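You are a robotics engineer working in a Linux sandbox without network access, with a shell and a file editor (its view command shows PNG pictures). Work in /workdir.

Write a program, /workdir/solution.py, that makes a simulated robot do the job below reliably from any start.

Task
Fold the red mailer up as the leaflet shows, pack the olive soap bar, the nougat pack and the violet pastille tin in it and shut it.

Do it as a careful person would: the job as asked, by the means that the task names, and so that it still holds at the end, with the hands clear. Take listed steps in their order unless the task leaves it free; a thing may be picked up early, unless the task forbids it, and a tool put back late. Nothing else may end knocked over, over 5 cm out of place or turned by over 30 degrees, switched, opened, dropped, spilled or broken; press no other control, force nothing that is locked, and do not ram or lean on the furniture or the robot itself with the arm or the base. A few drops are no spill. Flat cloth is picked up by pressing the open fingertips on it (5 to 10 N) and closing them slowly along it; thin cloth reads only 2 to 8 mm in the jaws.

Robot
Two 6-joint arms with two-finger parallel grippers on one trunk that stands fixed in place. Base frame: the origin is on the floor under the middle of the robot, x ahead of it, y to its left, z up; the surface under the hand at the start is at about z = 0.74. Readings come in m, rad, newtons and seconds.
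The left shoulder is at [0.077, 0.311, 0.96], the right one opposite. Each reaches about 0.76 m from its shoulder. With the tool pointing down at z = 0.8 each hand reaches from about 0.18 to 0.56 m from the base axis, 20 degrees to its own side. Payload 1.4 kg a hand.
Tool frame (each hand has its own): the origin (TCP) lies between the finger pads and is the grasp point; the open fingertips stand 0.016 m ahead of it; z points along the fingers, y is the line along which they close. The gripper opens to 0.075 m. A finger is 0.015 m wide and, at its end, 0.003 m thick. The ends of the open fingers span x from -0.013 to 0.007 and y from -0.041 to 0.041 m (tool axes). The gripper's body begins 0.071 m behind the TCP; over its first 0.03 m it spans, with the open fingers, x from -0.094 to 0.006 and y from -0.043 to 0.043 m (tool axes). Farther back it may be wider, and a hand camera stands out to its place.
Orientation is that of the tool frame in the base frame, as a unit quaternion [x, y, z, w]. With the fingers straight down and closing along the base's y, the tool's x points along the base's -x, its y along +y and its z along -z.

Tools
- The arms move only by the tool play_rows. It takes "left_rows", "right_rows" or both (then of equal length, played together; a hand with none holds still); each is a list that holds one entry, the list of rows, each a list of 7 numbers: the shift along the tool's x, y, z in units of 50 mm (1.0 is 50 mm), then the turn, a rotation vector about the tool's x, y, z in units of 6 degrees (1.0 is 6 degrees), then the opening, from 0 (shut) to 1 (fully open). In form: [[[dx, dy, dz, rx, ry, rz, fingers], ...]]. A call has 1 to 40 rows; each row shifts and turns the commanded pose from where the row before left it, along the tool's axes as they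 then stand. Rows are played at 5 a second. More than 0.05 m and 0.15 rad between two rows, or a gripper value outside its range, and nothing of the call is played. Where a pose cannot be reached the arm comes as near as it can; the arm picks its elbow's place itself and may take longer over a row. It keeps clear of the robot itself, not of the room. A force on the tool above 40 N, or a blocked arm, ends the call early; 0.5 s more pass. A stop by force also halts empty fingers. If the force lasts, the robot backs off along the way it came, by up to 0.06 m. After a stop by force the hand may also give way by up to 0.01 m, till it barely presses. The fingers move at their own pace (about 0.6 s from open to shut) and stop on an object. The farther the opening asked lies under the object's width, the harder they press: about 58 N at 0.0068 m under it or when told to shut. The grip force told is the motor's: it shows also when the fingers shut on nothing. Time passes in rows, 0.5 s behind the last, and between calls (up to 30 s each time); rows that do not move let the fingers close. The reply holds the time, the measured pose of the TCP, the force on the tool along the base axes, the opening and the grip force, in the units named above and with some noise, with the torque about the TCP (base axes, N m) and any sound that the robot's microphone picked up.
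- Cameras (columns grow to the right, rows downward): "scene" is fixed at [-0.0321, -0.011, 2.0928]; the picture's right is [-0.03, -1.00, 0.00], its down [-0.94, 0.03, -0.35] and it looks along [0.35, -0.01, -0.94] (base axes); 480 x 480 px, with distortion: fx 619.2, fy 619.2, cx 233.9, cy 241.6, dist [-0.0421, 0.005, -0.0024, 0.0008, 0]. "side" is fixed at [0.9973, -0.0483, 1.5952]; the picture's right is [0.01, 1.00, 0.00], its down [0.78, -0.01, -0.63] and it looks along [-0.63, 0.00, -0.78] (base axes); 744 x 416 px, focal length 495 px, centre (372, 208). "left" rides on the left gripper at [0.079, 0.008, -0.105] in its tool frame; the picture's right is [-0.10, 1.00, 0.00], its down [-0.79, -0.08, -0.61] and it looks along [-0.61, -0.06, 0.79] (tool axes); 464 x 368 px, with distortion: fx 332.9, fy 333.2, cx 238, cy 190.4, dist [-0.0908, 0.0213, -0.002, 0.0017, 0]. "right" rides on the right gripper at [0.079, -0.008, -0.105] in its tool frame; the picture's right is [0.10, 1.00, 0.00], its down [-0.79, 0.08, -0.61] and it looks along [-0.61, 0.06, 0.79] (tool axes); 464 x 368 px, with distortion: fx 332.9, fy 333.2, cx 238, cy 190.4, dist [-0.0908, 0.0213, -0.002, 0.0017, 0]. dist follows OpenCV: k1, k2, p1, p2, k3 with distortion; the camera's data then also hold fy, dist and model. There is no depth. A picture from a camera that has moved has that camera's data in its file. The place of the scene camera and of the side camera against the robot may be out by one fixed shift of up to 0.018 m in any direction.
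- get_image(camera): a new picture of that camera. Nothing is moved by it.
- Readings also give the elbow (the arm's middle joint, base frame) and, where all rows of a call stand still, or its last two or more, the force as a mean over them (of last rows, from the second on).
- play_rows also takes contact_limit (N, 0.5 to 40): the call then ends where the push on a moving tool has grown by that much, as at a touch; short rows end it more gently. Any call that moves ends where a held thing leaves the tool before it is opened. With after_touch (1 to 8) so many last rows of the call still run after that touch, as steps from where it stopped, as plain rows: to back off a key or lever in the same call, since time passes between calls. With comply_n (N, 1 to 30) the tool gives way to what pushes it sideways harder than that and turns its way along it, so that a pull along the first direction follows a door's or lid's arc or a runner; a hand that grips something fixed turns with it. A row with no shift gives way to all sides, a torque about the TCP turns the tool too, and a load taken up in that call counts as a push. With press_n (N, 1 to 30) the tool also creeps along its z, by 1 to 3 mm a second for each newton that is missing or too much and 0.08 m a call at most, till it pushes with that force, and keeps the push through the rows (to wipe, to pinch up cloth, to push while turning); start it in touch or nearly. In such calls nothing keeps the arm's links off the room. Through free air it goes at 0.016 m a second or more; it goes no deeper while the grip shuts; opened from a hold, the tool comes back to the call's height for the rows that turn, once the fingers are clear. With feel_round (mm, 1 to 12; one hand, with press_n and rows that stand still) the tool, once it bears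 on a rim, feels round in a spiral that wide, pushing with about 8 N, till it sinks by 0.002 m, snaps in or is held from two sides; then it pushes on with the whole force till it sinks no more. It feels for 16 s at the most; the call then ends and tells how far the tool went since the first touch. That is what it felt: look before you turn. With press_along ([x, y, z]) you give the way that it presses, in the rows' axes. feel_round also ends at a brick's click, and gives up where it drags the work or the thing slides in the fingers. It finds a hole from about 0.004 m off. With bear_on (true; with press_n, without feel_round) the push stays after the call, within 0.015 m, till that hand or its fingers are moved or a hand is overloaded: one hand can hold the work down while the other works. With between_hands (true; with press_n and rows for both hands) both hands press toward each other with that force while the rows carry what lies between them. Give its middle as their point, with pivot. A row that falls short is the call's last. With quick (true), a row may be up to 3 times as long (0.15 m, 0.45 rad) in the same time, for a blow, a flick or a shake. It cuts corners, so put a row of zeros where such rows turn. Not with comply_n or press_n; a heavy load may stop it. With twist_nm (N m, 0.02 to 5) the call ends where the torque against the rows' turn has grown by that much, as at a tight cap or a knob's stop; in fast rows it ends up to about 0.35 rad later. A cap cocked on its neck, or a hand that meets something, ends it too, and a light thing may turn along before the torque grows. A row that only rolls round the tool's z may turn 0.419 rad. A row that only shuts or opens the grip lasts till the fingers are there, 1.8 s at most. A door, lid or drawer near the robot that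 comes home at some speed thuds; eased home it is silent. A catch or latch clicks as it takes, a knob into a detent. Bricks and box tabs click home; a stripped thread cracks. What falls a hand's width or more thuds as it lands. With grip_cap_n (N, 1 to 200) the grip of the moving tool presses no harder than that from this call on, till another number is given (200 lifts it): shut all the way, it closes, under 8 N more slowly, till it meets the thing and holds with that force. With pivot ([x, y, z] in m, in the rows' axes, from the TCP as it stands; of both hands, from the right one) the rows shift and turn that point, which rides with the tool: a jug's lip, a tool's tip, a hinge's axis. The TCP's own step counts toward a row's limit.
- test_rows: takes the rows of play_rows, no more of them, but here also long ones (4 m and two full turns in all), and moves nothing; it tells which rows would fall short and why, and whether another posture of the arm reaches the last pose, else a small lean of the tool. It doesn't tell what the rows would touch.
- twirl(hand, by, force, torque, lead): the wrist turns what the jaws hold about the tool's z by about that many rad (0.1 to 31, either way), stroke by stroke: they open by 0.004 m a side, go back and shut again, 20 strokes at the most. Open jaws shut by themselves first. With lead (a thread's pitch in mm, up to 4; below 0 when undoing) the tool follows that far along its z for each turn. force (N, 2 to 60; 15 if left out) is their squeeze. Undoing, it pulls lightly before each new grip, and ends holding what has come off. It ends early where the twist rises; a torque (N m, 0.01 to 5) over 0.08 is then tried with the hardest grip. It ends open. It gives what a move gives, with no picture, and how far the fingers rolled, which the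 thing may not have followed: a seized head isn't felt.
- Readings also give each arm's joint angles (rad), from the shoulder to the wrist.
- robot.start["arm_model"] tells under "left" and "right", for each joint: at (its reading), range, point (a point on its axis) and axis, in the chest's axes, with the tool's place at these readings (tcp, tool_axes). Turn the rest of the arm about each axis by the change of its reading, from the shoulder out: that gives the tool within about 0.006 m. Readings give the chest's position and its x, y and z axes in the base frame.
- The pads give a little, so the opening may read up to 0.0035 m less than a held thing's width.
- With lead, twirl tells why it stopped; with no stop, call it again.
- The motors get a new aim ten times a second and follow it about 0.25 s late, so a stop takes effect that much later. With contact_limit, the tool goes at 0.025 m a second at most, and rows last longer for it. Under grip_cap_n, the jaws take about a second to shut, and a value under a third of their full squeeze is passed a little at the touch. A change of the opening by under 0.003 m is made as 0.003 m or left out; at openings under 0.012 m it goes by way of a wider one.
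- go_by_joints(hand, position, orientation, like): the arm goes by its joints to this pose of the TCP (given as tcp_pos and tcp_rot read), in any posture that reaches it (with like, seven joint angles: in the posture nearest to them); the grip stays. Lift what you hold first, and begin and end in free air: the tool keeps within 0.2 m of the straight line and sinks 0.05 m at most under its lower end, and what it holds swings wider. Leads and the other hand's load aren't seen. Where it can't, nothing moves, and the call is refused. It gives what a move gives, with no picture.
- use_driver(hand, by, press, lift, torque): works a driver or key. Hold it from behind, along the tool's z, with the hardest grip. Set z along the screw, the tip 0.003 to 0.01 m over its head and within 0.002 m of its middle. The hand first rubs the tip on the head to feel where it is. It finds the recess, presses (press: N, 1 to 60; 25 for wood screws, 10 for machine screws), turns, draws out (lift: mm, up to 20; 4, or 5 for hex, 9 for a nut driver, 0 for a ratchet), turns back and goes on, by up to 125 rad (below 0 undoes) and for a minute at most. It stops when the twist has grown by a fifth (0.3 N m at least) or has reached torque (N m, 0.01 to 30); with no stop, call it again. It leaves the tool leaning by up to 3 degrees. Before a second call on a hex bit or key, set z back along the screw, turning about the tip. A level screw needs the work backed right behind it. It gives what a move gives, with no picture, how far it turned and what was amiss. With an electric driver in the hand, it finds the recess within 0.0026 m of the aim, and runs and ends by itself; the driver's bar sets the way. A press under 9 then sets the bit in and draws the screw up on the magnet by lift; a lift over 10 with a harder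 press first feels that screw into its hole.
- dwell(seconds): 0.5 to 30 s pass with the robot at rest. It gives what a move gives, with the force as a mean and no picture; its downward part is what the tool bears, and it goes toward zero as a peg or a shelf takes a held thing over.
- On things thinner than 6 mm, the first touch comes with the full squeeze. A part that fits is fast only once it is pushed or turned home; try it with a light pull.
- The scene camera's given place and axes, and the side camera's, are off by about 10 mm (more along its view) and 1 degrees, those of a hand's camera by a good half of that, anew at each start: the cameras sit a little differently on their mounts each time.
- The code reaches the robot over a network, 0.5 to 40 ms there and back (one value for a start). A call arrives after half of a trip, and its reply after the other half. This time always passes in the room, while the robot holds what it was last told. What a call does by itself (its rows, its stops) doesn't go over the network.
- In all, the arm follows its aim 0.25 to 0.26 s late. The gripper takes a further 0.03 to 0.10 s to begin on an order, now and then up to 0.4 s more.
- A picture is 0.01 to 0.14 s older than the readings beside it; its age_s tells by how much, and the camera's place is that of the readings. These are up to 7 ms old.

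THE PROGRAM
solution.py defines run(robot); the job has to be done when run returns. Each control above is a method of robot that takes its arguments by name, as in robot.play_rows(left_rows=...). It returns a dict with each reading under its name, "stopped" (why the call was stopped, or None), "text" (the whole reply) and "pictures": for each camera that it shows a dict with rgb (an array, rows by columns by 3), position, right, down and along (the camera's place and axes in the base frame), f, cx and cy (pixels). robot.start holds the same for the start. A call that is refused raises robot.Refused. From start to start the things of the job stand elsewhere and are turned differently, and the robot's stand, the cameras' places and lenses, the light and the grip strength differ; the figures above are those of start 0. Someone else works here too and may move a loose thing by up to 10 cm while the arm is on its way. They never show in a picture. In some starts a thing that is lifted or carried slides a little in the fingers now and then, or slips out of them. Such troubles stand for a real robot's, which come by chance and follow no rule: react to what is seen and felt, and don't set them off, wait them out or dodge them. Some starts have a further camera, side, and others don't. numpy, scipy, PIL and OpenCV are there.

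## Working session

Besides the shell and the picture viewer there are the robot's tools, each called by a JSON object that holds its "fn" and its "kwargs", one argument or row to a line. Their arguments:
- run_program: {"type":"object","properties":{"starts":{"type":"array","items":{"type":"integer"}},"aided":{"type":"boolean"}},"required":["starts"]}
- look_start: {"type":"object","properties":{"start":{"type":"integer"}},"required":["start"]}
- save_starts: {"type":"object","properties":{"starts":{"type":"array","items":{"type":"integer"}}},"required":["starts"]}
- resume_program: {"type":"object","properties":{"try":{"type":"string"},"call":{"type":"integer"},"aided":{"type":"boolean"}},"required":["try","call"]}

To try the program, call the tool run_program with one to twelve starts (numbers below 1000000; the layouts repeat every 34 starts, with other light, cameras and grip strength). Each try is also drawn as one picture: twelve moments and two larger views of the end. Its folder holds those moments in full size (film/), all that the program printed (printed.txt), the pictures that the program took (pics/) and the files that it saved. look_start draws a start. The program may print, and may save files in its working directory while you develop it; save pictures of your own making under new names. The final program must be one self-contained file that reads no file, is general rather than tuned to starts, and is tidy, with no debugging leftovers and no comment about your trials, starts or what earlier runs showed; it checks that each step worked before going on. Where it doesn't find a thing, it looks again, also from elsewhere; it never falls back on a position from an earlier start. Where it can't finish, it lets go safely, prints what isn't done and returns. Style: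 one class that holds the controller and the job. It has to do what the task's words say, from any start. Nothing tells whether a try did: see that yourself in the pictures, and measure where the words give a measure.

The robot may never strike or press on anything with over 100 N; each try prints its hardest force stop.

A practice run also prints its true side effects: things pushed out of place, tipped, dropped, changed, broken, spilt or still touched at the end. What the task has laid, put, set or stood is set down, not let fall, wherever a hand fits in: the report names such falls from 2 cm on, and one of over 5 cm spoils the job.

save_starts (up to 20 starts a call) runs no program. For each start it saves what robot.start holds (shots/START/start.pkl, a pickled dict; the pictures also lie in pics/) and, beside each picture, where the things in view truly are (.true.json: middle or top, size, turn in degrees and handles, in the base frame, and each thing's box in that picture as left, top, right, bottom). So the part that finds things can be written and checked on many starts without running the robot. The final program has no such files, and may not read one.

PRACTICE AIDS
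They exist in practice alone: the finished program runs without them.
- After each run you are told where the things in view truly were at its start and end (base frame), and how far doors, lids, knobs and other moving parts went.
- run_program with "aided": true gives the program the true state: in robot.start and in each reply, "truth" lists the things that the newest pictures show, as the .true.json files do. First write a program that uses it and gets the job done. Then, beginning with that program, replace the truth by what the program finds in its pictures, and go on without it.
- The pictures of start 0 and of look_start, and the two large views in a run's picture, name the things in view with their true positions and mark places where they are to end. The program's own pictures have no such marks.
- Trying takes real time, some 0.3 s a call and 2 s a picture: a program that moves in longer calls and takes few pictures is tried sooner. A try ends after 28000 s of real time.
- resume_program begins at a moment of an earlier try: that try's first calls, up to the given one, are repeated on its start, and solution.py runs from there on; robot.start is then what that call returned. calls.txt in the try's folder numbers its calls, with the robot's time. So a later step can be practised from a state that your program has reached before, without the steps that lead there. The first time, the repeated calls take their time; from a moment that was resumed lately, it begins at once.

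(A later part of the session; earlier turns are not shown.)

View /workdir/tmp/table.png

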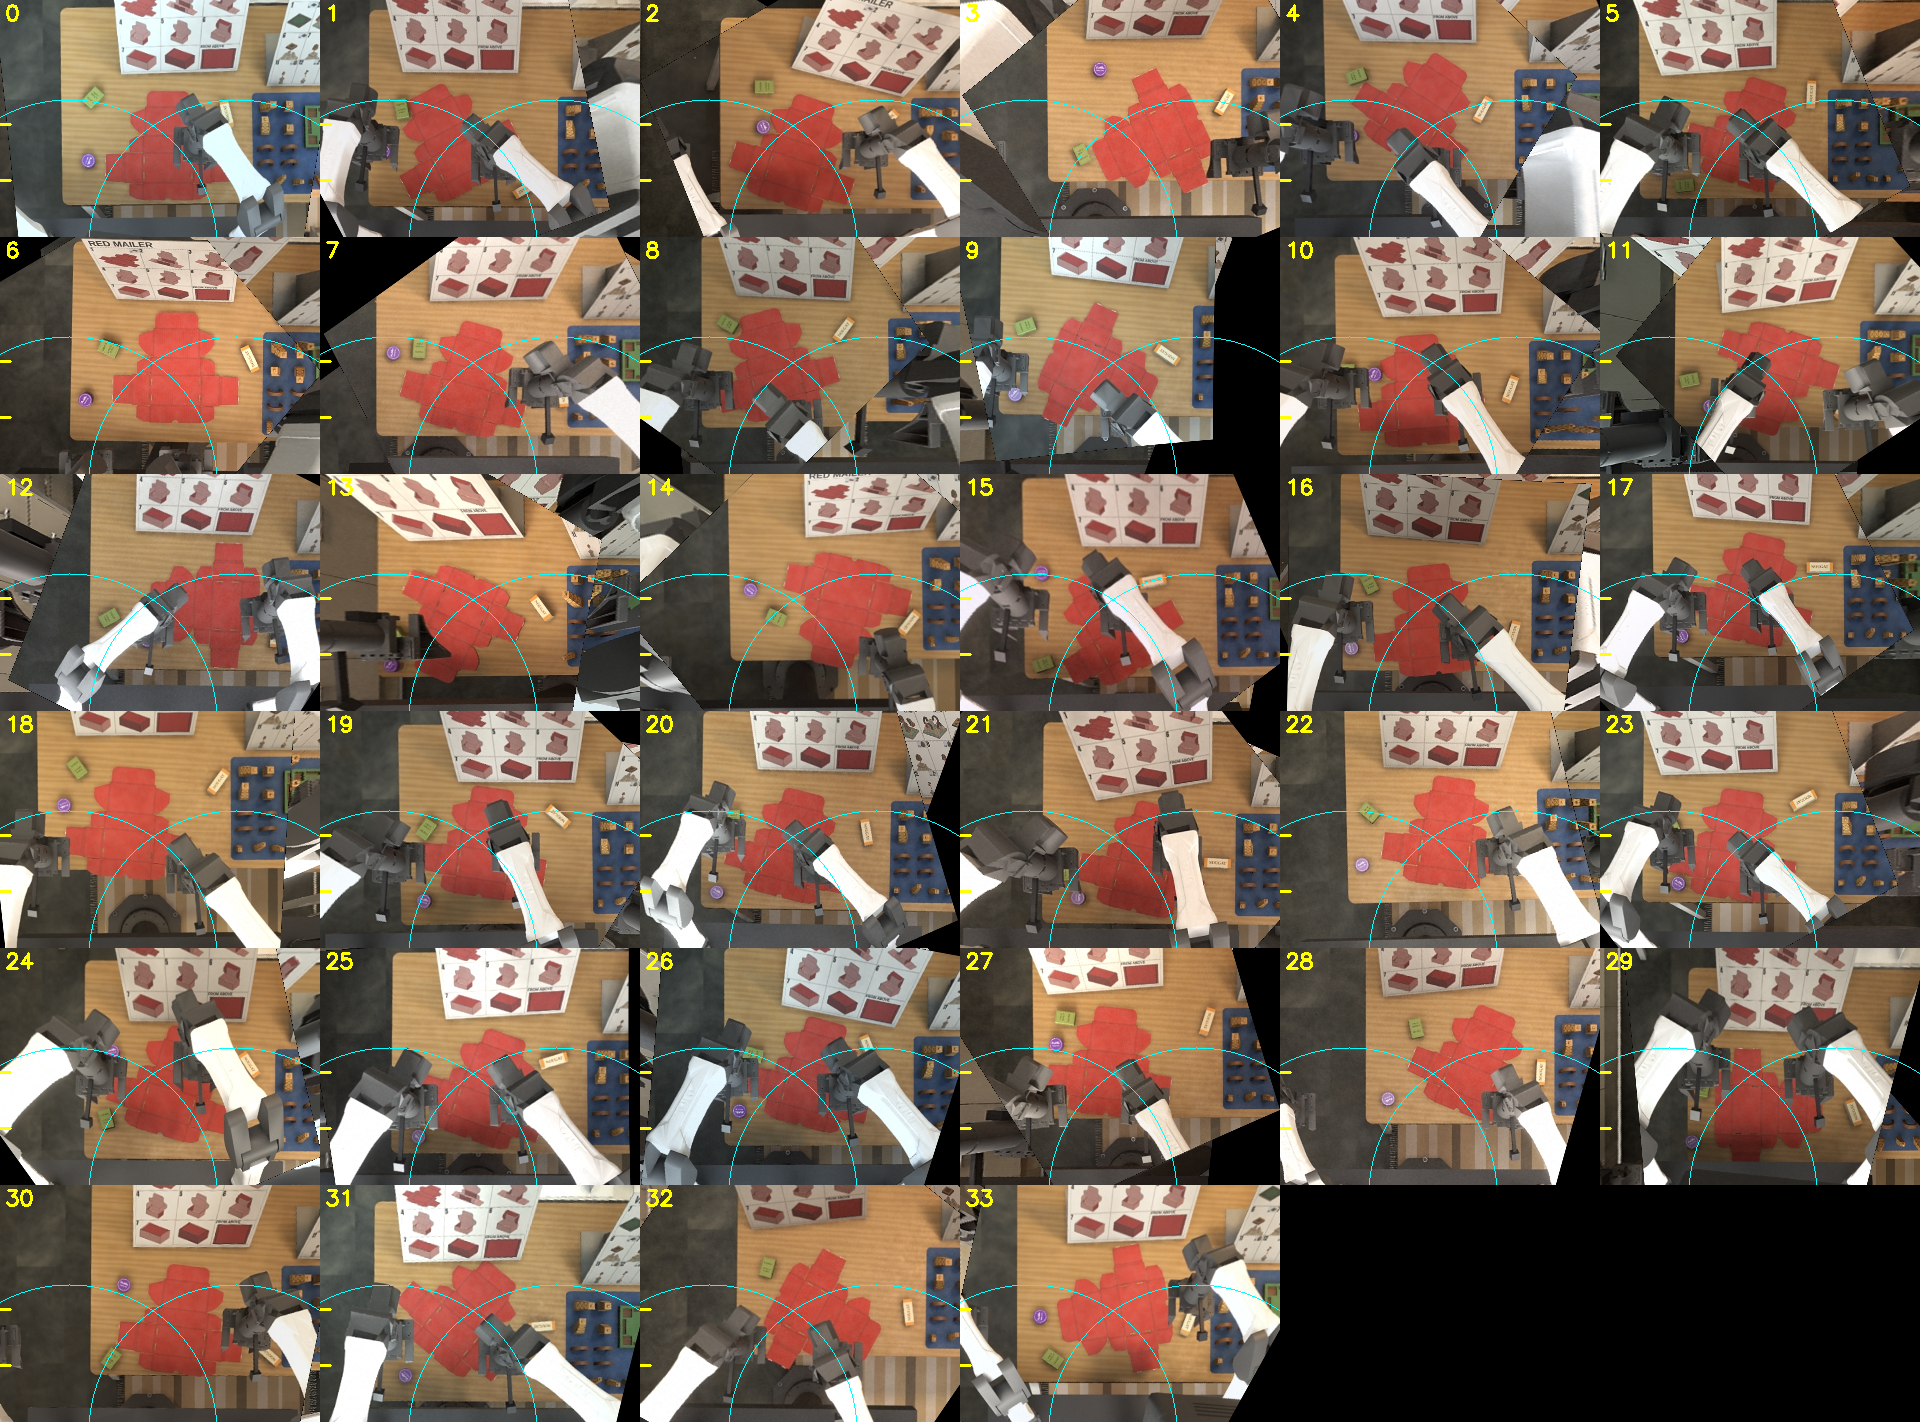

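```bash
cd /workdir; cat > tmp/k0.py <<'E'
import pickle, numpy as np
from scipy.spatial.transform import Rotation as Rot
np.set_printoptions(precision=4,suppress=True,linewidth=200)
for st in (0,5):
  s=pickle.load(open(f'shots/{st}/start.pkl','rb'))
  for h in ('left','right'):
    m=s['arm_model'][h]
    q=np.array([0,0,0,np.pi/2,np.pi/2,np.pi/2,0])
    R=np.eye(3);t=np.zeros(3)
    print(h)
    for i in range(7):
        if i==2: continue
        p=R@np.array(m['point'][i])+t; a=R@np.array(m['axis'][i]); a/=np.linalg.norm(a)
        print(i,p,a)
        Q=Rot.from_rotvec(a*(q[i]-m['at'][i])).as_matrix()
        R=Q@R; t=Q@(t-p)+p
    print(R@np.array(m['tcp'])+t); print(R@np.array(m['tool_axes']).T)
E
python3 tmp/k0.py
```

```text
left
0 [ 0.06    0.3    -0.0409] [ 0.  0. -1.]
1 [0.08 0.3  0.  ] [-0.  1.  0.]
3 [0.08  0.3   0.264] [-0.  1.  0.]
4 [0.325 0.3   0.324] [-0.  1.  0.]
5 [0.3645 0.3    0.25  ] [1.     0.     0.0001]
6 [0.325  0.3    0.2147] [-0.0001 -0.0001  1.    ]
[0.281  0.3    0.0837]
[[-1.     -0.0001  0.0001]
 [-0.0001  1.      0.0001]
 [-0.0001  0.0001 -1.    ]]
right
0 [ 0.06   -0.3    -0.0409] [0. 0. 1.]
1 [ 0.08 -0.3   0.  ] [-0.0001  1.      0.    ]
3 [ 0.08   -0.2999  0.264 ] [-0.0001  1.      0.    ]
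4 [ 0.325  -0.2999  0.324 ] [-0.0001  1.      0.    ]
5 [ 0.3645 -0.3     0.25  ] [-1.     -0.0001  0.    ]
6 [ 0.325  -0.3     0.2147] [-0. -0. -1.]
[ 0.281  -0.3     0.0837]
[[-1.     -0.     -0.    ]
 [-0.0001  1.     -0.    ]
 [ 0.      0.     -1.    ]]
left
0 [ 0.06    0.3    -0.0409] [ 0.  0. -1.]
1 [0.0799 0.3    0.    ] [0. 1. 0.]
3 [0.08  0.3   0.264] [ 0.  1. -0.]
4 [0.325 0.3   0.324] [0. 1. 0.]
5 [0.3645 0.3    0.25  ] [ 1. -0.  0.]
6 [0.325  0.2999 0.2147] [-0. -0.  1.]
[0.2811 0.3    0.0837]
[[-1. -0.  0.]
 [-0.  1.  0.]
 [-0.  0. -1.]]
right
0 [ 0.06   -0.3    -0.0409] [0. 0. 1.]
1 [ 0.08 -0.3   0.  ] [-0.0001  1.      0.    ]
3 [ 0.0801 -0.3     0.264 ] [-0.0001  1.      0.    ]
4 [ 0.325 -0.3    0.324] [-0.0001  1.      0.    ]
5 [ 0.3645 -0.2999  0.25  ] [-1.     -0.0001  0.0001]
6 [ 0.325  -0.2999  0.2147] [-0.0001 -0.0001 -1.    ]
[ 0.281  -0.3     0.0837]
[[-1.     -0.     -0.0001]
 [-0.      1.     -0.0001]
 [ 0.0001 -0.0001 -1.    ]]
```

```bash
cd /workdir; mkdir -p dev; cat > dev/kin.py <<'E'
import numpy as np
from scipy.spatial.transform import Rotation as Rot
SIGN={'left':-1.0,'right':1.0}
LO=np.array([-2.583,-1.536,0.035,-1.536,0.035,-2.059]); HI=np.array([3.019,2.059,3.054,1.536,3.107,2.059])
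def rx(a): c,s=np.cos(a),np.sin(a); return np.array([[1,0,0],[0,c,-s],[0,s,c]])
def ry(a): c,s=np.cos(a),np.sin(a); return np.array([[c,0,s],[0,1,0],[-s,0,c]])
def rz(a): c,s=np.cos(a),np.sin(a); return np.array([[c,-s,0],[s,c,0],[0,0,1]])
DOWN=np.diag([-1.,1,-1])
def fk(h,q,full=False):
    s=SIGN[h]; b=np.array([.06,-.3*s,.96])
    R=rz(s*q[0]); sh=b+R@[.02,0,0]
    R=R@ry(q[1]); el=sh+R@[0,0,.264]
    R=R@ry(q[2]-np.pi/2); wr=el+R@[.245,0,.06]
    R=R@ry(q[3]-np.pi/2); w=wr+R@[0,0,-.074]
    R=R@rx(-s*(q[4]-np.pi/2))@rz(-s*q[5])@DOWN
    p=w+R@[.044,0,.1663]
    return (p,R,sh,el,wr,w) if full else (p,R)
def ik(h,p,R):
    """joint angles and the least margin to a limit (negative if out of reach)"""
    s=SIGN[h]; b=np.array([.06,-.3*s,.96])
    w=p-R@[.044,0,.1663]-b
    a=np.arctan2(w[1],w[0])
    M=rz(-a)@R@DOWN
    pitch=np.arctan2(M[0,2],M[2,2]); yaw=-np.arcsin(np.clip(M[1,2],-1,1)); roll=np.arctan2(M[1,0],M[1,1])
    r=np.hypot(w[0],w[1])-.02+.074*np.sin(pitch); z=w[2]+.074*np.cos(pitch)
    L1,L2=.264,np.hypot(.245,.06); d=np.hypot(r,z)
    c=(d*d-L1*L1-L2*L2)/(2*L1*L2); e=np.arccos(np.clip(c,-1,1))
    q1=np.arctan2(r,z)-np.arctan2(L2*np.sin(e),L1+L2*np.cos(e))
    q2=e+np.arctan2(.06,.245)
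    q=np.array([s*a,q1,q2,pitch+np.pi-q1-q2,np.pi/2-s*yaw,-s*roll])
    m=min((q-LO).min(),(HI-q).min(),(L1+L2-d)*10)
    return q,m
if __name__=='__main__':
    import pickle
    s=pickle.load(open('shots/0/start.pkl','rb'))
    for h in SIGN:
        q=np.delete(s[h+'_joint angles'],2); p,R=fk(h,q); print(q,p,s[h+'_tcp_pos'],ik(h,p,R))
        for k in range(3):
            q=np.random.uniform([-1,-.3,.4,-1,.3,-2],[1,1.2,2.5,1.5,2.8,2]); print(np.abs(ik(h,*fk(h,q))[0]-q).max())
E
python3 dev/kin.py
cat > solution.py <<'E'
import numpy as np, time
def run(robot):
    def show(r,tag):
        print('##',tag); print(r['text']); print([k for k in r], list(r['pictures']))
    z=[0,0,0,0,0,0,1]
    t=time.time()
    show(robot.play_rows(right_rows=[[z]]),'zero')
    print(time.time()-t)
    for i in range(3):
        r=robot.play_rows(right_rows=[[z]]); print(r['right_tcp_pos'],r['clock'])
    r=robot.play_rows(right_rows=[[[-.5,0,0,0,0,0,1]]*4]); print(r['right_tcp_pos'],r['clock'])
    for i in range(3):
        r=robot.play_rows(right_rows=[[z]]); print(r['right_tcp_pos'],r['clock'])
    r=robot.play_rows(right_rows=[[[0,-.5,0,0,0,0,1]]*2]); print(r['right_tcp_pos'],r['clock'])
    r=robot.play_rows(right_rows=[[[0,.5,0,0,0,0,1]]*2]); print(r['right_tcp_pos'],r['clock'])
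    r=robot.play_rows(right_rows=[[[0,.5,0,0,0,0,0]]*2]); print(r['right_tcp_pos'],r['clock'])
    r=robot.play_rows(right_rows=[[[0,0,.5,0,0,0,0]]*7]); print(r['right_tcp_pos'],r['clock'])
    show(robot.test_rows(right_rows=[[[-1,0,0,0,0,0,1]]*8]),'test')
    r=robot.play_rows(right_rows=[[[0,0,.1,0,0,0,0]]*16],contact_limit=6); show(r,'touch')
    for i in range(3):
        r=robot.play_rows(right_rows=[[[0,0,0,0,0,0,0]]]); print(r['right_tcp_pos'],r['right_ft_force'],r['clock'])
    for i in range(6):
        r=robot.play_rows(right_rows=[[[0,0,.04,0,0,0,0]]]); print(r['right_tcp_pos'],r['right_ft_force'],r['clock'])
    t=time.time()
    r=robot.get_image(camera='side'); show(r,'img'); print(time.time()-t)
    r=robot.get_image(camera='right'); print(r.get('truth'))
    for i in range(6):
        r=robot.play_rows(right_rows=[[[0,.2,0,0,0,0,0]]]); print(r['right_tcp_pos'],r['right_ft_force'],r['clock'])
    r=robot.get_image(camera='side'); print(r.get('truth'))
    for i in range(8):
        r=robot.play_rows(right_rows=[[[0,0,-.06,0,0,0,0]]]); print(r['right_tcp_pos'],r['right_ft_force'],r['clock'])
    r=robot.play_rows(right_rows=[[[0,0,-.5,0,0,0,0]]*4]); print(r['right_tcp_pos'],r['clock'])
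    show(robot.dwell(seconds=1),'dwell')
E
```

```text
[-0.565  0.435  1.405  1.293  1.583 -0.564] [0.34046072 0.50804436 0.95178028] [0.3407, 0.5081, 0.9517] (array([-0.565,  0.435,  1.405,  1.293,  1.583, -0.564]), np.float64(0.24300000000000122))
2.220446049250313e-16
2.220446049250313e-16
7.771561172376096e-16
[0.475 0.164 1.653 1.337 1.569 0.478] [ 0.29364272 -0.15674831  0.97917585] [0.2938, -0.1567, 0.9789] (array([0.475, 0.164, 1.653, 1.337, 1.569, 0.478]), np.float64(0.19899999999999918))
4.440892098500626e-16
6.106226635438361e-16
2.7755575615628914e-16
```

{"fn": "run_program", "kwargs": {
  "starts": [0],
  "aided": true
}}

```text
start 0: the program ran to its end; ended at 35 s after 42 calls; force stops 0; side effects: none; picture: runs/003_start0/film.png
truly, at the start (base frame, m): red mailer middle [0.36, -0.084, 0.741], turned -91.0 degrees; olive soap bar middle [0.614, 0.182, 0.748], turned 46.0 degrees; red mailer inside top [0.364, -0.084, 0.743], turned -91.0 degrees; nougat pack middle [0.548, -0.297, 0.748], turned -77.0 degrees; violet pastille tin middle [0.386, 0.202, 0.748], turned 157.0 degrees; red mailer right front ear middle [0.274, -0.196, 0.741], turned to -0.0 degrees (shut 90.0, open 0.0); red mailer front wall middle [0.275, -0.083, 0.741], turned to 0.0 degrees (shut 90.0, open 0.0); red mailer right outer wall middle [0.358, -0.209, 0.741], turned to -0.0 degrees (shut 90.0, open 0.0); red mailer right wall top middle [0.358, -0.244, 0.741], turned to 0.0 degrees (shut 90.0, open 0.0); red mailer right inner wall middle [0.357, -0.278, 0.741], turned to 0.0 degrees (shut 90.0, open 0.0); red mailer right back ear middle [0.443, -0.199, 0.741], turned to 0.0 degrees (shut 90.0, open 0.0); red mailer back wall middle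 [0.446, -0.085, 0.741], turned to -0.0 degrees (shut 90.0, open 0.0); red mailer left front ear middle [0.278, 0.031, 0.741], turned to -0.0 degrees (shut 90.0, open 0.0); red mailer left outer wall middle [0.362, 0.041, 0.741], turned to -0.0 degrees (shut 90.0, open 0.0); red mailer left wall top middle [0.363, 0.076, 0.741], turned to 0.0 degrees (shut 90.0, open 0.0); red mailer left back ear middle [0.446, 0.028, 0.741], turned to 0.0 degrees (shut 90.0, open 0.0)
truly, at the end (base frame, m): red mailer middle [0.361, -0.047, 0.742], turned -92.0 degrees; olive soap bar middle [0.614, 0.182, 0.748], turned 46.0 degrees; red mailer inside top [0.365, -0.047, 0.743], turned -92.0 degrees; nougat pack middle [0.548, -0.297, 0.748], turned -77.0 degrees; violet pastille tin middle [0.386, 0.203, 0.749], turned 157.0 degrees; red mailer back wall middle [0.447, -0.05, 0.741], turned to -0.0 degrees (shut 90.0, open 0.0); red mailer front wall middle [0.276, -0.044, 0.742], turned to 0.0 degrees (shut 90.0, open 0.0); red mailer left back ear middle [0.449, 0.064, 0.742], turned to 0.0 degrees (shut 90.0, open 0.0); red mailer left outer wall middle [0.365, 0.078, 0.742], turned to 0.0 degrees (shut 90.0, open 0.0); red mailer right back ear middle [0.441, -0.163, 0.742], turned to 0.0 degrees (shut 90.0, open 0.0); red mailer right outer wall middle [0.357, -0.172, 0.742], turned to 0.0 degrees (shut 90.0, open 0.0); red mailer lid middle [0.53, -0.053, 0.741], turned to 0.0 degrees (shut 90.0, open 0.0); red mailer left wall top middle [0.367, 0.113, 0.742], turned to 0.0 degrees (shut 90.0, open 0.0); red mailer left front ear middle [0.281, 0.07, 0.742], turned to 0.0 degrees (shut 90.0, open 0.0); red mailer right front ear middle [0.273, -0.158, 0.742], turned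 to 0.0 degrees (shut 90.0, open 0.0); red mailer left lid wing middle [0.534, 0.052, 0.742], turned to 0.0 degrees (shut 90.0, open 0.0)
truly, parts that move: red mailer right front ear turns from 90 (shut) to 0 (open) degrees: -0 at the start, -0 to -0 on the way, 0 at the end; red mailer front wall turns from 90 (shut) to 0 (open) degrees: 0 at the start, 0 to 0 on the way, 0 at the end; red mailer right outer wall turns from 90 (shut) to 0 (open) degrees: -0 at the start, -0 to -0 on the way, 0 at the end; red mailer right wall top turns from 90 (shut) to 0 (open) degrees: 0 at the start, 0 to 0 on the way, -0 at the end; red mailer right inner wall turns from 90 (shut) to 0 (open) degrees: 0 at the start, 0 to 0 on the way, 0 at the end; red mailer right back ear turns from 90 (shut) to 0 (open) degrees: 0 at the start, 0 to 0 on the way, 0 at the end; red mailer back wall turns from 90 (shut) to 0 (open) degrees: -0 at the start, -0 to -0 on the way, -0 at the end; red mailer left front ear turns from 90 (shut) to 0 (open) degrees: -0 at the start, -0 to -0 on the way, 0 at the end
052, 0.742], 'now': -0.0, 'shut_open': [90.0, 0.0]}, {'name': 'red mailer right front ear', 'centre': [0.273, -0.159, 0.742], 'handles': [[0.277, -0.177, 0.742]], 'moves': 'turns', 'axis': [-1.0, 0.03, 0.0], 'pivot': [0.272, -0.135, 0.742], 'now': 0.0, 'shut_open': [90.0, 0.0]}, {'name': 'red mailer right wall top', 'centre': [0.356, -0.208, 0.742], 'moves': 'turns', 'axis': [-1.0, 0.03, 0.0], 'pivot': [0.356, -0.204, 0.742], 'now': -0.0, 'shut_open': [90.0, 0.0]}, {'name': 'red mailer left front ear', 'centre': [0.281, 0.069, 0.742], 'handles': [[0.285, 0.087, 0.742]], 'moves': 'turns', 'axis': [1.0, -0.03, 0.0], 'pivot': [0.278, 0.045, 0.742], 'now': 0.0, 'shut_open': [90.0, 0.0]}, {'name':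 'red mailer left wall top', 'centre': [0.367, 0.112, 0.742], 'moves': 'turns', 'axis': [1.0, -0.03, 0.0], 'pivot': [0.367, 0.108, 0.742], 'now': 0.0, 'shut_open': [90.0, 0.0]}]
[0.3938, -0.0579, 0.7591] [-1.7, -3.4, 4.3] 26.8
[0.3938, -0.0579, 0.7592] [-0.9, -3.5, 3.6] 27.5
[0.3934, -0.0556, 0.7596] [2.4, 0.4, 1.6] 28.3
[0.3933, -0.0548, 0.7595] [0.3, -0.4, -0.2] 29.0
[0.3917, -0.051, 0.7595] [1.9, 0.3, -0.4] 29.7
[0.3912, -0.0513, 0.7593] [1.2, -0.1, -0.7] 30.5
[0.3921, -0.0514, 0.7631] [1.4, 1.7, -0.5] 31.2
[0.3911, -0.0514, 0.765] [-0.4, 0.8, -0.7] 31.9
[0.3954, -0.0501, 0.8672] 33.3
## dwell
clock: 34.8
left_tcp_pos: [0.3406, 0.5083, 0.9518]
left_tcp_rot: [-0.001, 1.0, 0.008, 0.001]
left_ft_force: [-0.5, -0.2, 0.3]
left_mean force: [-0.07, -0.11, -0.06]
left_torque: [0.0, -0.01, 0.0]
left_grip_width: 0.0749
left_grip_force: 0.0
left_joint angles: [-0.565, 0.435, 0.0, 1.405, 1.293, 1.583, -0.564]
left_elbow: [0.171, 0.37, 1.199]
right_tcp_pos: [0.3953, -0.0499, 0.8669]
right_tcp_rot: [0.0, 1.0, -0.009, -0.006]
right_ft_force: [-0.4, 0.4, 0.1]
right_mean force: [-0.07, -0.14, -0.8]
right_torque: [-0.04, -0.07, 0.01]
right_grip_width: 0.0
right_grip_force: 44.4
right_joint angles: [0.586, 0.801, 0.0, 1.159, 1.203, 1.58, 0.586]
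right_elbow: [0.235, -0.1838, 1.1438]
chest position: [-0.0001, 0.0001, 0.9601]
chest axes: [[1.0, 0.0, 0.0], [0.0, 1.0, 0.0], [0.0, 0.0, 1.0]]
['stopped', 'text', 'clock', 'left_tcp_pos', 'left_tcp_rot', 'left_ft_force', 'left_mean force', 'left_torque', 'left_grip_width', 'left_grip_force', 'left_joint angles', 'left_elbow', 'right_tcp_pos', 'right_tcp_rot', 'right_ft_force', 'right_mean force', 'right_torque', 'right_grip_width', 'right_grip_force', 'right_joint angles', 'right_elbow', 'chest position', 'chest axes', 'truth', 'pictures'] []
```

```bash
cd /workdir; ls runs/003_start0 runs/003_start0/pics; cut -c1-260 runs/003_start0/printed.txt | grep -v -E '^(left_|chest|right_elbow|right_joint)' | head -90; head -5 runs/003_start0/calls.txt | cut -c1-200
```

```text
runs/003_start0:
calls.txt
film
film.png
pics
printed.txt
solution.py

runs/003_start0/pics:
000_left.json
000_left.png
000_right.json
000_right.png
000_scene.json
000_scene.png
000_side.json
000_side.png
027_side.json
027_side.png
028_right.json
028_right.png
036_side.json
036_side.png
## zero
clock: 0.8
right_tcp_pos: [0.2939, -0.1568, 0.9789]
right_tcp_rot: [0.002, 1.0, -0.002, -0.005]
right_ft_force: [0.6, 0.6, -0.4]
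right_mean force: [0.13, -0.34, -0.08]
right_torque: [-0.01, 0.02, 0.01]
right_grip_width: 0.0749
right_grip_force: 0.0
right joints allow a turn about the tool's z of: [1.571, -2.618]
['stopped', 'text', 'clock', 'left_tcp_pos', 'left_tcp_rot', 'left_ft_force', 'left_mean force', 'left_torque', 'left_grip_width', 'left_grip_force', 'left_joint angles', 'left_elbow', 'right_tcp_pos', 'right_tcp_rot', 'right_ft_force', 'right_mean force', 'ri
0.6994011402130127
[0.2939, -0.1568, 0.9789] 1.5
[0.2939, -0.1568, 0.9789] 2.2
[0.2939, -0.1568, 0.9789] 3.0
[0.3931, -0.1572, 0.9798] 4.3
[0.3933, -0.157, 0.9799] 5.0
[0.3933, -0.157, 0.9799] 5.8
[0.3933, -0.157, 0.9799] 6.5
[0.3945, -0.2062, 0.9763] 7.5
[0.3924, -0.1578, 0.9769] 8.4
[0.3939, -0.1066, 0.9783] 9.8
[0.3932, -0.1076, 0.8054] 11.8
## test
right hand would fall short: row 3, 4, 5, 6, 7, 8 (row 3: the arm can't take that pose from this posture; short by 0.035 m and 0.0 rad; no clear posture reaches the last pose from here)
['stopped', 'text', 'right hand would fall short', 'truth', 'pictures'] []
## touch
clock: 14.9
right_tcp_pos: [0.3904, -0.1081, 0.7586]
right_tcp_rot: [0.001, 1.0, -0.002, -0.005]
right_ft_force: [0.7, 0.5, 1.2]
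right_torque: [-0.12, 0.04, -0.02]
right_grip_width: 0.0
right_grip_force: 44.5
right joints allow a turn about the tool's z of: [1.571, -2.618]
stopped in row 13 (right hand): the force on the tool changed by as much as was asked; the commanded pose now lies on the row's line, as far along as the tool got
['stopped', 'text', 'clock', 'left_tcp_pos', 'left_tcp_rot', 'left_ft_force', 'left_torque', 'left_grip_width', 'left_grip_force', 'left_joint angles', 'left_elbow', 'right_tcp_pos', 'right_tcp_rot', 'right_ft_force', 'right_torque', 'right_grip_width', 'right
[0.3903, -0.1079, 0.7586] [0.0, 1.2, 0.6] 15.6
[0.3903, -0.1079, 0.7586] [0.1, -0.2, -0.4] 16.4
[0.3903, -0.1079, 0.7586] [-0.3, 0.2, 0.2] 17.1
[0.3906, -0.1085, 0.7584] [-2.7, -1.5, 0.6] 17.8
[0.3899, -0.1071, 0.7583] [-4.9, -3.9, 2.5] 18.6
[0.3904, -0.1079, 0.7585] [-2.4, -1.4, 2.5] 19.3
[0.3905, -0.1079, 0.7584] [-2.3, -1.3, 3.5] 20.1
[0.3904, -0.1079, 0.7583] [-2.1, -0.8, 5.5] 20.8
[0.3905, -0.1079, 0.7583] [-2.3, -1.4, 6.3] 21.5
## img
taken
['stopped', 'text', 'taken', 'truth', 'pictures'] ['side']
0.7002251148223877
[{'name': 'red mailer', 'centre': [0.36, -0.084, 0.741], 'size': [0.186, 0.108, 0.003], 'yaw': -91.0, 'tilt': 0, 'foot_top_z': [0.74, 0.743]}, {'name': 'olive soap bar', 'centre': [0.614, 0.182, 0.748], 'size': [0.046, 0.07, 0.017], 'yaw': 46.0, 'tilt': 0, 'fo
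[0.3896, -0.1061, 0.7586] [-2.7, -4.0, 7.1] 22.3
[0.3902, -0.0986, 0.7586] [-4.4, -4.3, 6.6] 23.1
[0.3917, -0.0889, 0.7592] [3.3, -1.2, 6.3] 23.8
[0.3918, -0.0787, 0.7589] [-5.2, -6.8, 6.4] 24.5
[0.3928, -0.0684, 0.7591] [-2.2, -4.5, 6.6] 25.3
[0.3936, -0.0585, 0.759] [-1.8, -4.6, 5.5] 26.0
[{'name': 'red mailer', 'centre': [0.361, -0.048, 0.741], 'size': [0.186, 0.108, 0.003], 'yaw': -92.0, 'tilt': 0, 'foot_top_z': [0.74, 0.743]}, {'name': 'olive soap bar', 'centre': [0.614, 0.182, 0.748], 'size': [0.046, 0.07, 0.017], 'yaw': 46.0, 'tilt': 0, 'f
[0.3938, -0.0579, 0.7591] [-1.7, -3.4, 4.3] 26.8
[0.3938, -0.0579, 0.7592] [-0.9, -3.5, 3.6] 27.5
[0.3934, -0.0556, 0.7596] [2.4, 0.4, 1.6] 28.3
[0.3933, -0.0548, 0.7595] [0.3, -0.4, -0.2] 29.0
[0.3917, -0.051, 0.7595] [1.9, 0.3, -0.4] 29.7
[0.3912, -0.0513, 0.7593] [1.2, -0.1, -0.7] 30.5
[0.3921, -0.0514, 0.7631] [1.4, 1.7, -0.5] 31.2
[0.3911, -0.0514, 0.765] [-0.4, 0.8, -0.7] 31.9
[0.3954, -0.0501, 0.8672] 33.3
## dwell
clock: 34.8
right_tcp_pos: [0.3953, -0.0499, 0.8669]
right_tcp_rot: [0.0, 1.0, -0.009, -0.006]
right_ft_force: [-0.4, 0.4, 0.1]
right_mean force: [-0.07, -0.14, -0.8]
right_torque: [-0.04, -0.07, 0.01]
right_grip_width: 0.0
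right_grip_force: 44.4
['stopped', 'text', 'clock', 'left_tcp_pos', 'left_tcp_rot', 'left_ft_force', 'left_mean force', 'left_torque', 'left_grip_width', 'left_grip_force', 'left_joint angles', 'left_elbow', 'right_tcp_pos', 'right_tcp_rot', 'right_ft_force', 'right_mean force', 'ri
1 0.8 s play_rows
2 1.5 s play_rows
3 2.2 s play_rows
4 3.0 s play_rows
5 4.3 s play_rows
```

```bash
cd /workdir
cat > dev/base.py <<'E'
import re, pickle
HANDS=('left','right')
def ori(yaw=0,pitch=0,roll=0):
    return rz(np.radians(yaw))@ry(-np.radians(pitch))@rx(np.radians(roll))@DOWN
TIP=np.array([0,0,.016])
def f3(a): return '['+' '.join('%.4f'%x for x in a)+']'
class Base:
    def __init__(self,robot):
        self.robot=robot; self.r=robot.start; self.logf=open('log.txt','w'); self.T={}; self.n=0
        self.cmd={h:self.pose(h) for h in HANDS}
        self.g={h:(1.0 if self.r[h+'_grip_width']>.07 else 0. if self.r[h+'_grip_width']<.005 else self.r[h+'_grip_width']/.075) for h in HANDS}
        self.take(self.r); self.shots=[]
    def log(self,*a):
        self.logf.write(' '.join(f3(x) if isinstance(x,(np.ndarray,list)) else str(x) for x in a)+'\n'); self.logf.flush()
    def take(self,r):
        if 'left_tcp_pos' in r: self.r=r
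        for t in r.get('truth') or []: self.T[t['name'].replace('red mailer ','')]=t
        m=re.search(r'(?im)^.*(sound|click|thud|heard).*$',r['text'])
        if m: self.log('   SOUND',m.group(0))
    def pose(self,h): return np.array(self.r[h+'_tcp_pos']),Rot.from_quat(self.r[h+'_tcp_rot']).as_matrix()
    def force(self,h): return np.array(self.r[h+'_ft_force'])
    def play(self,paths,**kw):
        """paths: hand -> list of (p,R,g), one a row"""
        n=max(len(v) for v in paths.values())
        paths={h:list(v)+[v[-1]]*(n-len(v)) for h,v in paths.items()}
        for k in range(0,n,40):
            rows={}; st={}
            for h,v in paths.items():
                p,R=self.cmd[h]; out=[]; st[h]=[(p,R,self.g[h])]+v[k:k+40]
                for q,Q,g in v[k:k+40]:
                    m=ik(h,q,Q)[1]
                    if m<0: self.log('   UNREACH',h,q,round(m,3),ik(h,q,Q)[0])
                    out.append([float(x) for x in (*(R.T@(q-p)/.05),*(Rot.from_matrix(R.T@Q).as_rotvec()/np.radians(6)),g)]); p,R=q,Q
                rows[h+'_rows']=[out]
            r=self.robot.play_rows(**rows,**kw); self.take(r); self.n+=1
            if r['stopped'] or 'short' in r['text']:
                self.log('   STOP',r['stopped'],[l for l in r['text'].split('\n') if 'short' in l or 'stopped' in l].__str__())
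            m=re.search(r'stopped in row (\d+)',r['text'])
            for h in paths:
                if m:
                    i=int(m.group(1)); a,b=st[h][i-1],st[h][i]; d=b[0]-a[0]; L=np.linalg.norm(d)
                    self.cmd[h]=(a[0]+d/L*((self.pose(h)[0]-a[0])@d/L) if L>1e-6 else a[0],b[1]); self.g[h]=b[2]
                else:
                    self.cmd[h]=st[h][-1][:2]; self.g[h]=st[h][-1][2]
            if m: return False
        return True
    def path(self,h,way,step=.025,turn=.12):
        """way: list of (p,R,g), None keeps"""
        p,R=self.cmd[h]; g=self.g[h]; out=[]
        for w in way:
            q,Q,G=(list(w)+[None,None])[:3]
            q=p if q is None else np.array(q,float); Q=R if Q is None else Q; G=g if G is None else G
            v=Rot.from_matrix(R.T@Q).as_rotvec()
            n=int(max(1,np.ceil(max(np.linalg.norm(q-p)/step,np.linalg.norm(v)/turn)-1e-6)))
            out+=[(p+(q-p)*i/n,R@Rot.from_rotvec(v*i/n).as_matrix(),g+(G-g)*i/n) for i in range(1,n+1)]
            p,R,g=q,Q,G
        return out
    def go(self,h,*way,step=.025,turn=.12,**kw): return self.play({h:self.path(h,way,step,turn)},**kw)
    def both(self,l,r,step=.025,**kw): return self.play({'left':self.path('left',l,step),'right':self.path('right',r,step)},**kw)
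    def pic(self,c):
        r=self.robot.get_image(camera=c); self.take(r); self.n+=1
        self.shots.append(dict(n=self.n,cam=c,pic=r['pictures'][c],r={k:v for k,v in self.r.items() if k not in('pictures','text')},truth=r.get('truth')))
        return r['pictures'][c]
    def save(self): pickle.dump(self.shots,open('shots.pkl','wb'))
    def st(self,tag,h):
        p,R=self.pose(h); self.log('#%d'%self.n,tag,h[0],'p',p,'err',str(np.round((p-self.cmd[h][0])*1000,1)),'F',str(self.force(h)),'w',self.r[h+'_grip_width'])
    def ang(self,tag=''):
        m=self.T['red mailer']
        self.log('   ',tag,'M',str(m['centre']),m['yaw'],'t',m['tilt'],' '.join(''.join(w[0] for w in k.split()).upper()+'=%.0f'%t['now'] for k,t in sorted(self.T.items()) if 'now' in t and abs(t['now'])>.9))
    def frame(self):
        m=self.T['red mailer']; self.c=np.array([*m['centre'][:2],.74]); self.a=m['yaw']; self.Rm=rz(np.radians(self.a))
    def W(self,u,v,z): return self.c+self.Rm@[u,v,z]
E
cat > dev/mk.sh <<'E'
#!/bin/bash
cd /workdir; (sed '/^if __name__/,$d' dev/kin.py; cat dev/base.py; for f in "$@"; do cat dev/$f.py; done) > solution.py; python3 -m py_compile solution.py
E
chmod +x dev/mk.sh
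cat > dev/e1.py <<'E'
def run(robot):
    J=Base(robot)
    J.both([([.36,.14,.98],ori(-80,35),1)],[([.33,-.13,.90],ori(0),1)])
    J.st('a','left');J.st('a','right')
    J.pic('left'); J.pic('side')
    J.go('right',(None,None,0)); J.pic('left')
    J.go('right',([.36,-.13,.9],ori(90),0)); J.pic('left');J.pic('side');J.pic('right')
    J.go('right',(None,None,1)); J.pic('left');J.pic('right')
    J.go('right',([.36,-.1,.9],ori(-70),1)); J.pic('left');J.pic('side')
    J.go('right',(None,None,0)); J.pic('left')
    J.save()
E
dev/mk.sh e1
cat > dev/mont.py <<'E'
import sys,glob,os,cv2,numpy as np
# usage: mont.py run cols scale [patterns]
run=sorted(glob.glob('/workdir/runs/*'+sys.argv[1]+'*'))[-1] if sys.argv[1]!='-' else sorted(glob.glob('/workdir/runs/*'))[-1]
cols=int(sys.argv[2]); sc=float(sys.argv[3]); fs=[]
for p in sys.argv[4:] or ['*']:
    crop=None
    if ':' in p: p,c=p.split(':'); crop=[int(x) for x in c.split(',')]
    fs+=[(f,crop) for f in sorted(glob.glob(run+'/pics/*'+p+'*.png')) if not os.path.basename(f).startswith('000') or '000' in p]
ims=[]
for f,c in fs:
    im=cv2.imread(f)
    if c: im=im[c[1]:c[3],c[0]:c[2]]
    im=cv2.resize(im,None,fx=sc,fy=sc,interpolation=cv2.INTER_CUBIC if sc>1 else cv2.INTER_AREA)
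    cv2.putText(im,os.path.basename(f)[:-4],(3,14),0,.5,(0,255,255),1); ims.append(im)
H=max(i.shape[0] for i in ims); W=max(i.shape[1] for i in ims); rows=-(-len(ims)//cols)
out=np.zeros((rows*H,cols*W,3),'u1')
for k,i in enumerate(ims): out[k//cols*H:k//cols*H+i.shape[0],k%cols*W:k%cols*W+i.shape[1]]=i
cv2.imwrite('/workdir/tmp/m.png',out); print(run,len(ims),out.shape)
E
```

```text
(no output)
```

{"fn": "run_program", "kwargs": {
  "starts": [0]
}}

```text
start 0: the program ran to its end; ended at 16 s after 17 calls; force stops 0; side effects: none; picture: runs/004_start0/film.png
truly, at the start (base frame, m): red mailer middle [0.36, -0.084, 0.741], turned -91.0 degrees; olive soap bar middle [0.614, 0.182, 0.748], turned 46.0 degrees; red mailer inside top [0.364, -0.084, 0.743], turned -91.0 degrees; nougat pack middle [0.548, -0.297, 0.748], turned -77.0 degrees; violet pastille tin middle [0.386, 0.202, 0.748], turned 157.0 degrees; red mailer right front ear middle [0.274, -0.196, 0.741], turned to -0.0 degrees (shut 90.0, open 0.0); red mailer front wall middle [0.275, -0.083, 0.741], turned to 0.0 degrees (shut 90.0, open 0.0); red mailer right outer wall middle [0.358, -0.209, 0.741], turned to -0.0 degrees (shut 90.0, open 0.0); red mailer right wall top middle [0.358, -0.244, 0.741], turned to 0.0 degrees (shut 90.0, open 0.0); red mailer right inner wall middle [0.357, -0.278, 0.741], turned to 0.0 degrees (shut 90.0, open 0.0); red mailer right back ear middle [0.443, -0.199, 0.741], turned to 0.0 degrees (shut 90.0, open 0.0); red mailer back wall middle [0.446, -0.085, 0.741], turned to -0.0 degrees (shut 90.0, open 0.0); red mailer left front ear middle [0.278, 0.031, 0.741], turned to -0.0 degrees (shut 90.0, open 0.0); red mailer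 left outer wall middle [0.362, 0.041, 0.741], turned to -0.0 degrees (shut 90.0, open 0.0); red mailer left wall top middle [0.363, 0.076, 0.741], turned to 0.0 degrees (shut 90.0, open 0.0); red mailer left back ear middle [0.446, 0.028, 0.741], turned to 0.0 degrees (shut 90.0, open 0.0)
truly, at the end (base frame, m): red mailer middle [0.36, -0.084, 0.741], turned -91.0 degrees; olive soap bar middle [0.614, 0.182, 0.748], turned 46.0 degrees; red mailer inside top [0.364, -0.084, 0.743], turned -91.0 degrees; nougat pack middle [0.548, -0.297, 0.748], turned -77.0 degrees; violet pastille tin middle [0.386, 0.202, 0.748], turned 157.0 degrees; red mailer front wall middle [0.275, -0.083, 0.741], turned to 0.0 degrees (shut 90.0, open 0.0); red mailer back wall middle [0.446, -0.085, 0.741], turned to -0.0 degrees (shut 90.0, open 0.0); red mailer right outer wall middle [0.358, -0.209, 0.741], turned to -0.0 degrees (shut 90.0, open 0.0); red mailer left outer wall middle [0.362, 0.041, 0.741], turned to -0.0 degrees (shut 90.0, open 0.0); red mailer right front ear middle [0.274, -0.196, 0.741], turned to -0.0 degrees (shut 90.0, open 0.0); red mailer right back ear middle [0.443, -0.199, 0.741], turned to 0.0 degrees (shut 90.0, open 0.0); red mailer left front ear middle [0.278, 0.031, 0.741], turned to -0.0 degrees (shut 90.0, open 0.0); red mailer left back ear middle [0.446, 0.028, 0.741], turned to 0.0 degrees (shut 90.0, open 0.0); red mailer right wall top middle [0.358, -0.244, 0.741], turned to 0.0 degrees (shut 90.0, open 0.0); red mailer left wall top middle [0.363, 0.076, 0.741], turned to 0.0 degrees (shut 90.0, open 0.0); red mailer lid middle [0.53, -0.087, 0.741], turned to -0.0 degrees (shut 90.0, open 0.0)
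truly, parts that move: red mailer right front ear turns from 90 (shut) to 0 (open) degrees: -0 at the start, -0 to -0 on the way, -0 at the end; red mailer front wall turns from 90 (shut) to 0 (open) degrees: 0 at the start, 0 to 0 on the way, 0 at the end; red mailer right outer wall turns from 90 (shut) to 0 (open) degrees: -0 at the start, -0 to -0 on the way, -0 at the end; red mailer right wall top turns from 90 (shut) to 0 (open) degrees: 0 at the start, 0 to 0 on the way, 0 at the end; red mailer right inner wall turns from 90 (shut) to 0 (open) degrees: 0 at the start, 0 to 0 on the way, 0 at the end; red mailer right back ear turns from 90 (shut) to 0 (open) degrees: 0 at the start, 0 to 0 on the way, 0 at the end; red mailer back wall turns from 90 (shut) to 0 (open) degrees: -0 at the start, -0 to -0 on the way, -0 at the end; red mailer left front ear turns from 90 (shut) to 0 (open) degrees: -0 at the start, -0 to -0 on the way, -0 at the end
```

```bash
cd /workdir; cat $(ls -d runs/* | tail -1)/log.txt; python3 dev/mont.py - 3 1.3 left right
```

```text
#1 a l p [0.3580 0.1402 0.9791] err [-2.   0.2 -0.9] F [2.5 0.3 1.7] w 0.0749
#1 a r p [0.3299 -0.1302 0.9030] err [-0.1 -0.2  3. ] F [-0.3 -0.2  0.8] w 0.0749
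/workdir/runs/004_start0 8 (1434, 1809, 3)
```

View /workdir/tmp/m.png

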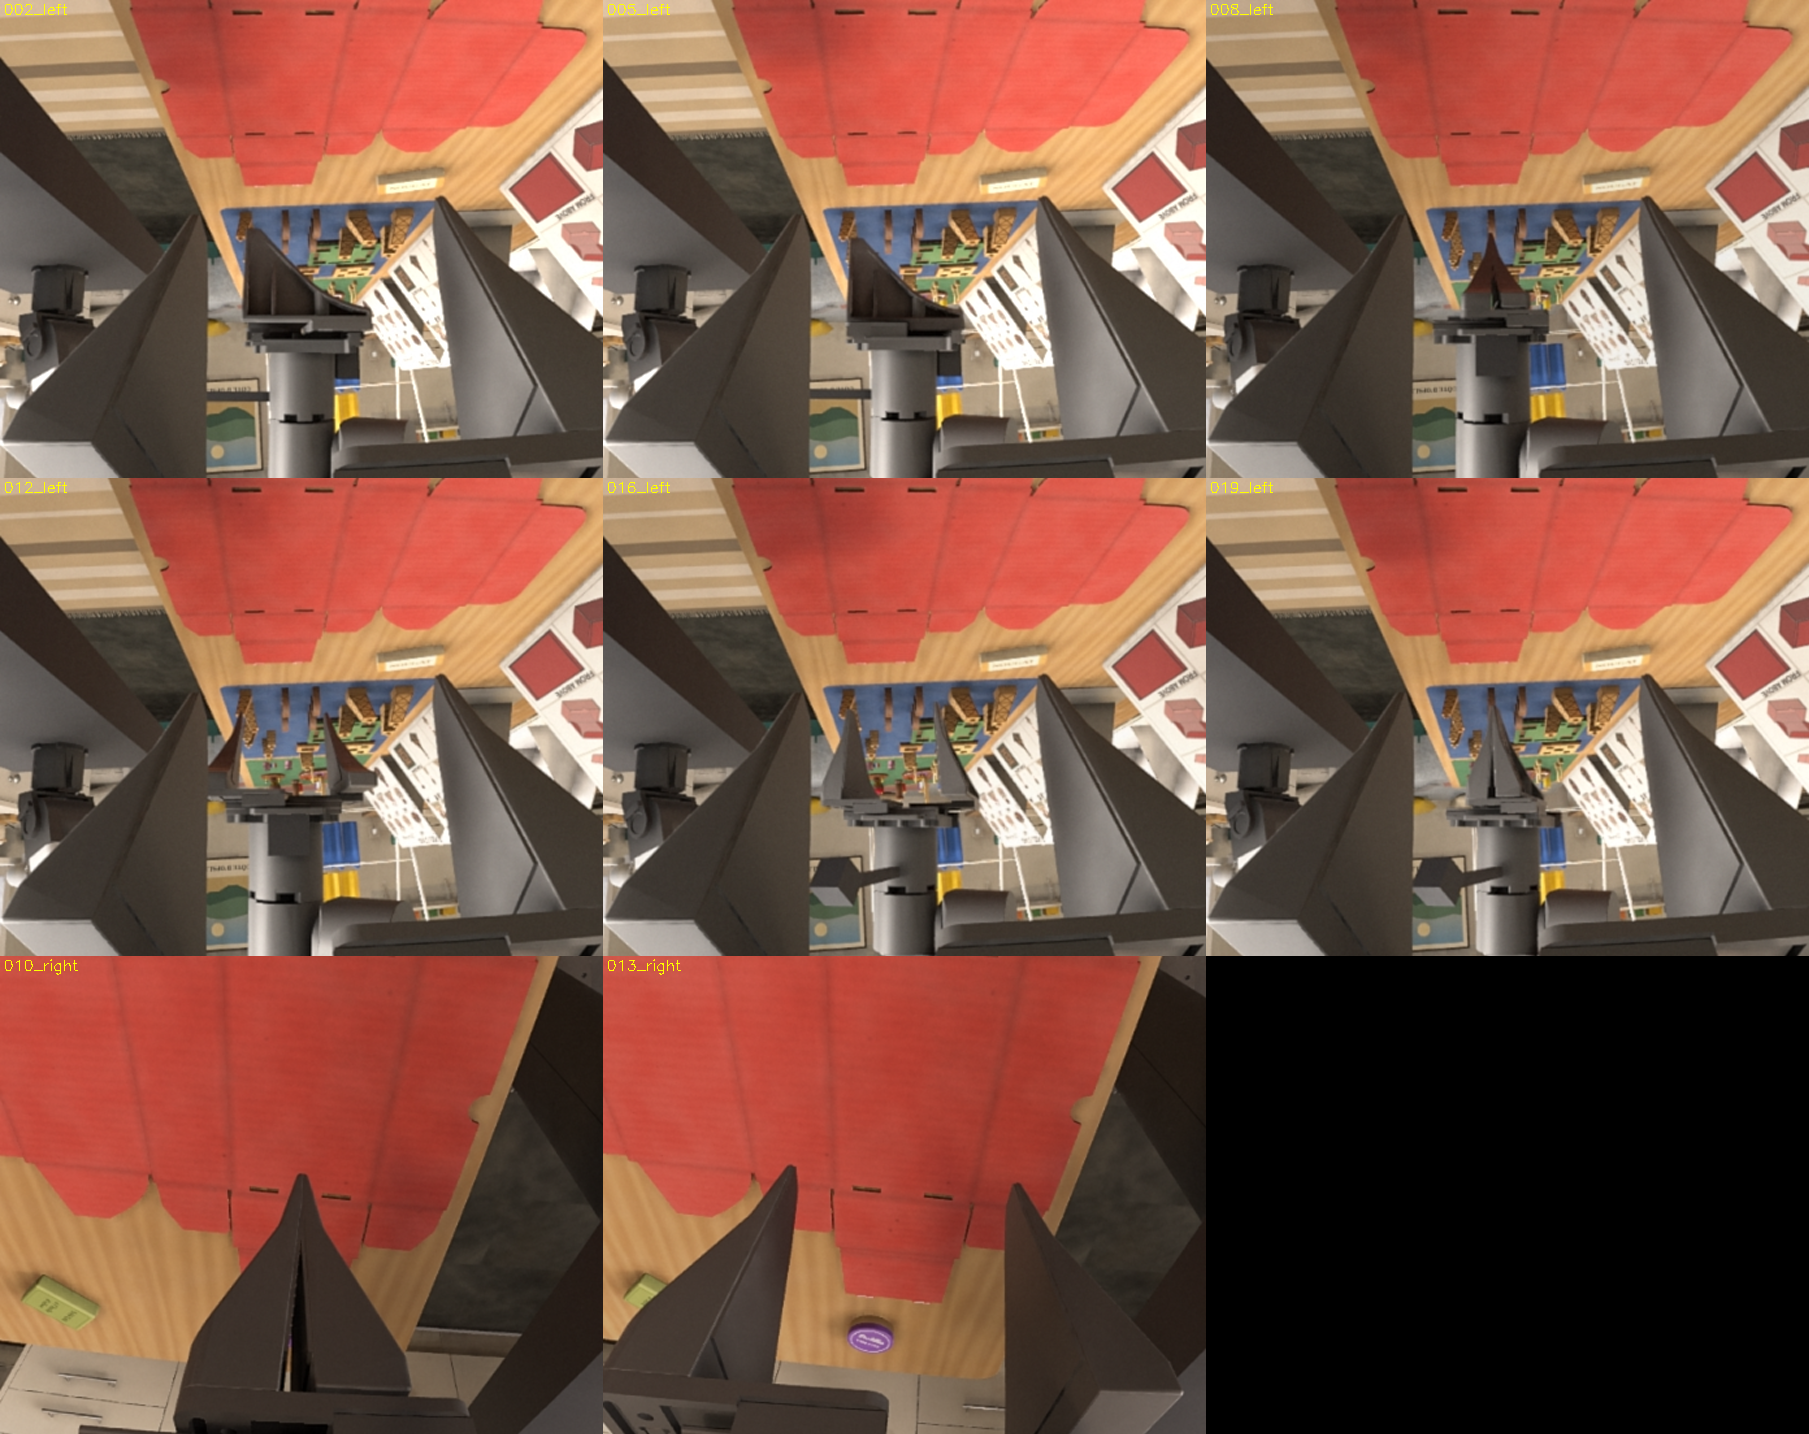

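```bash
cd /workdir; python3 dev/mont.py 004 3 3.2 002_left:140,160,310,350 008_left:140,160,310,350 012_left:140,160,310,350
```

```text
/workdir/runs/004_start0 3 (608, 1632, 3)
```

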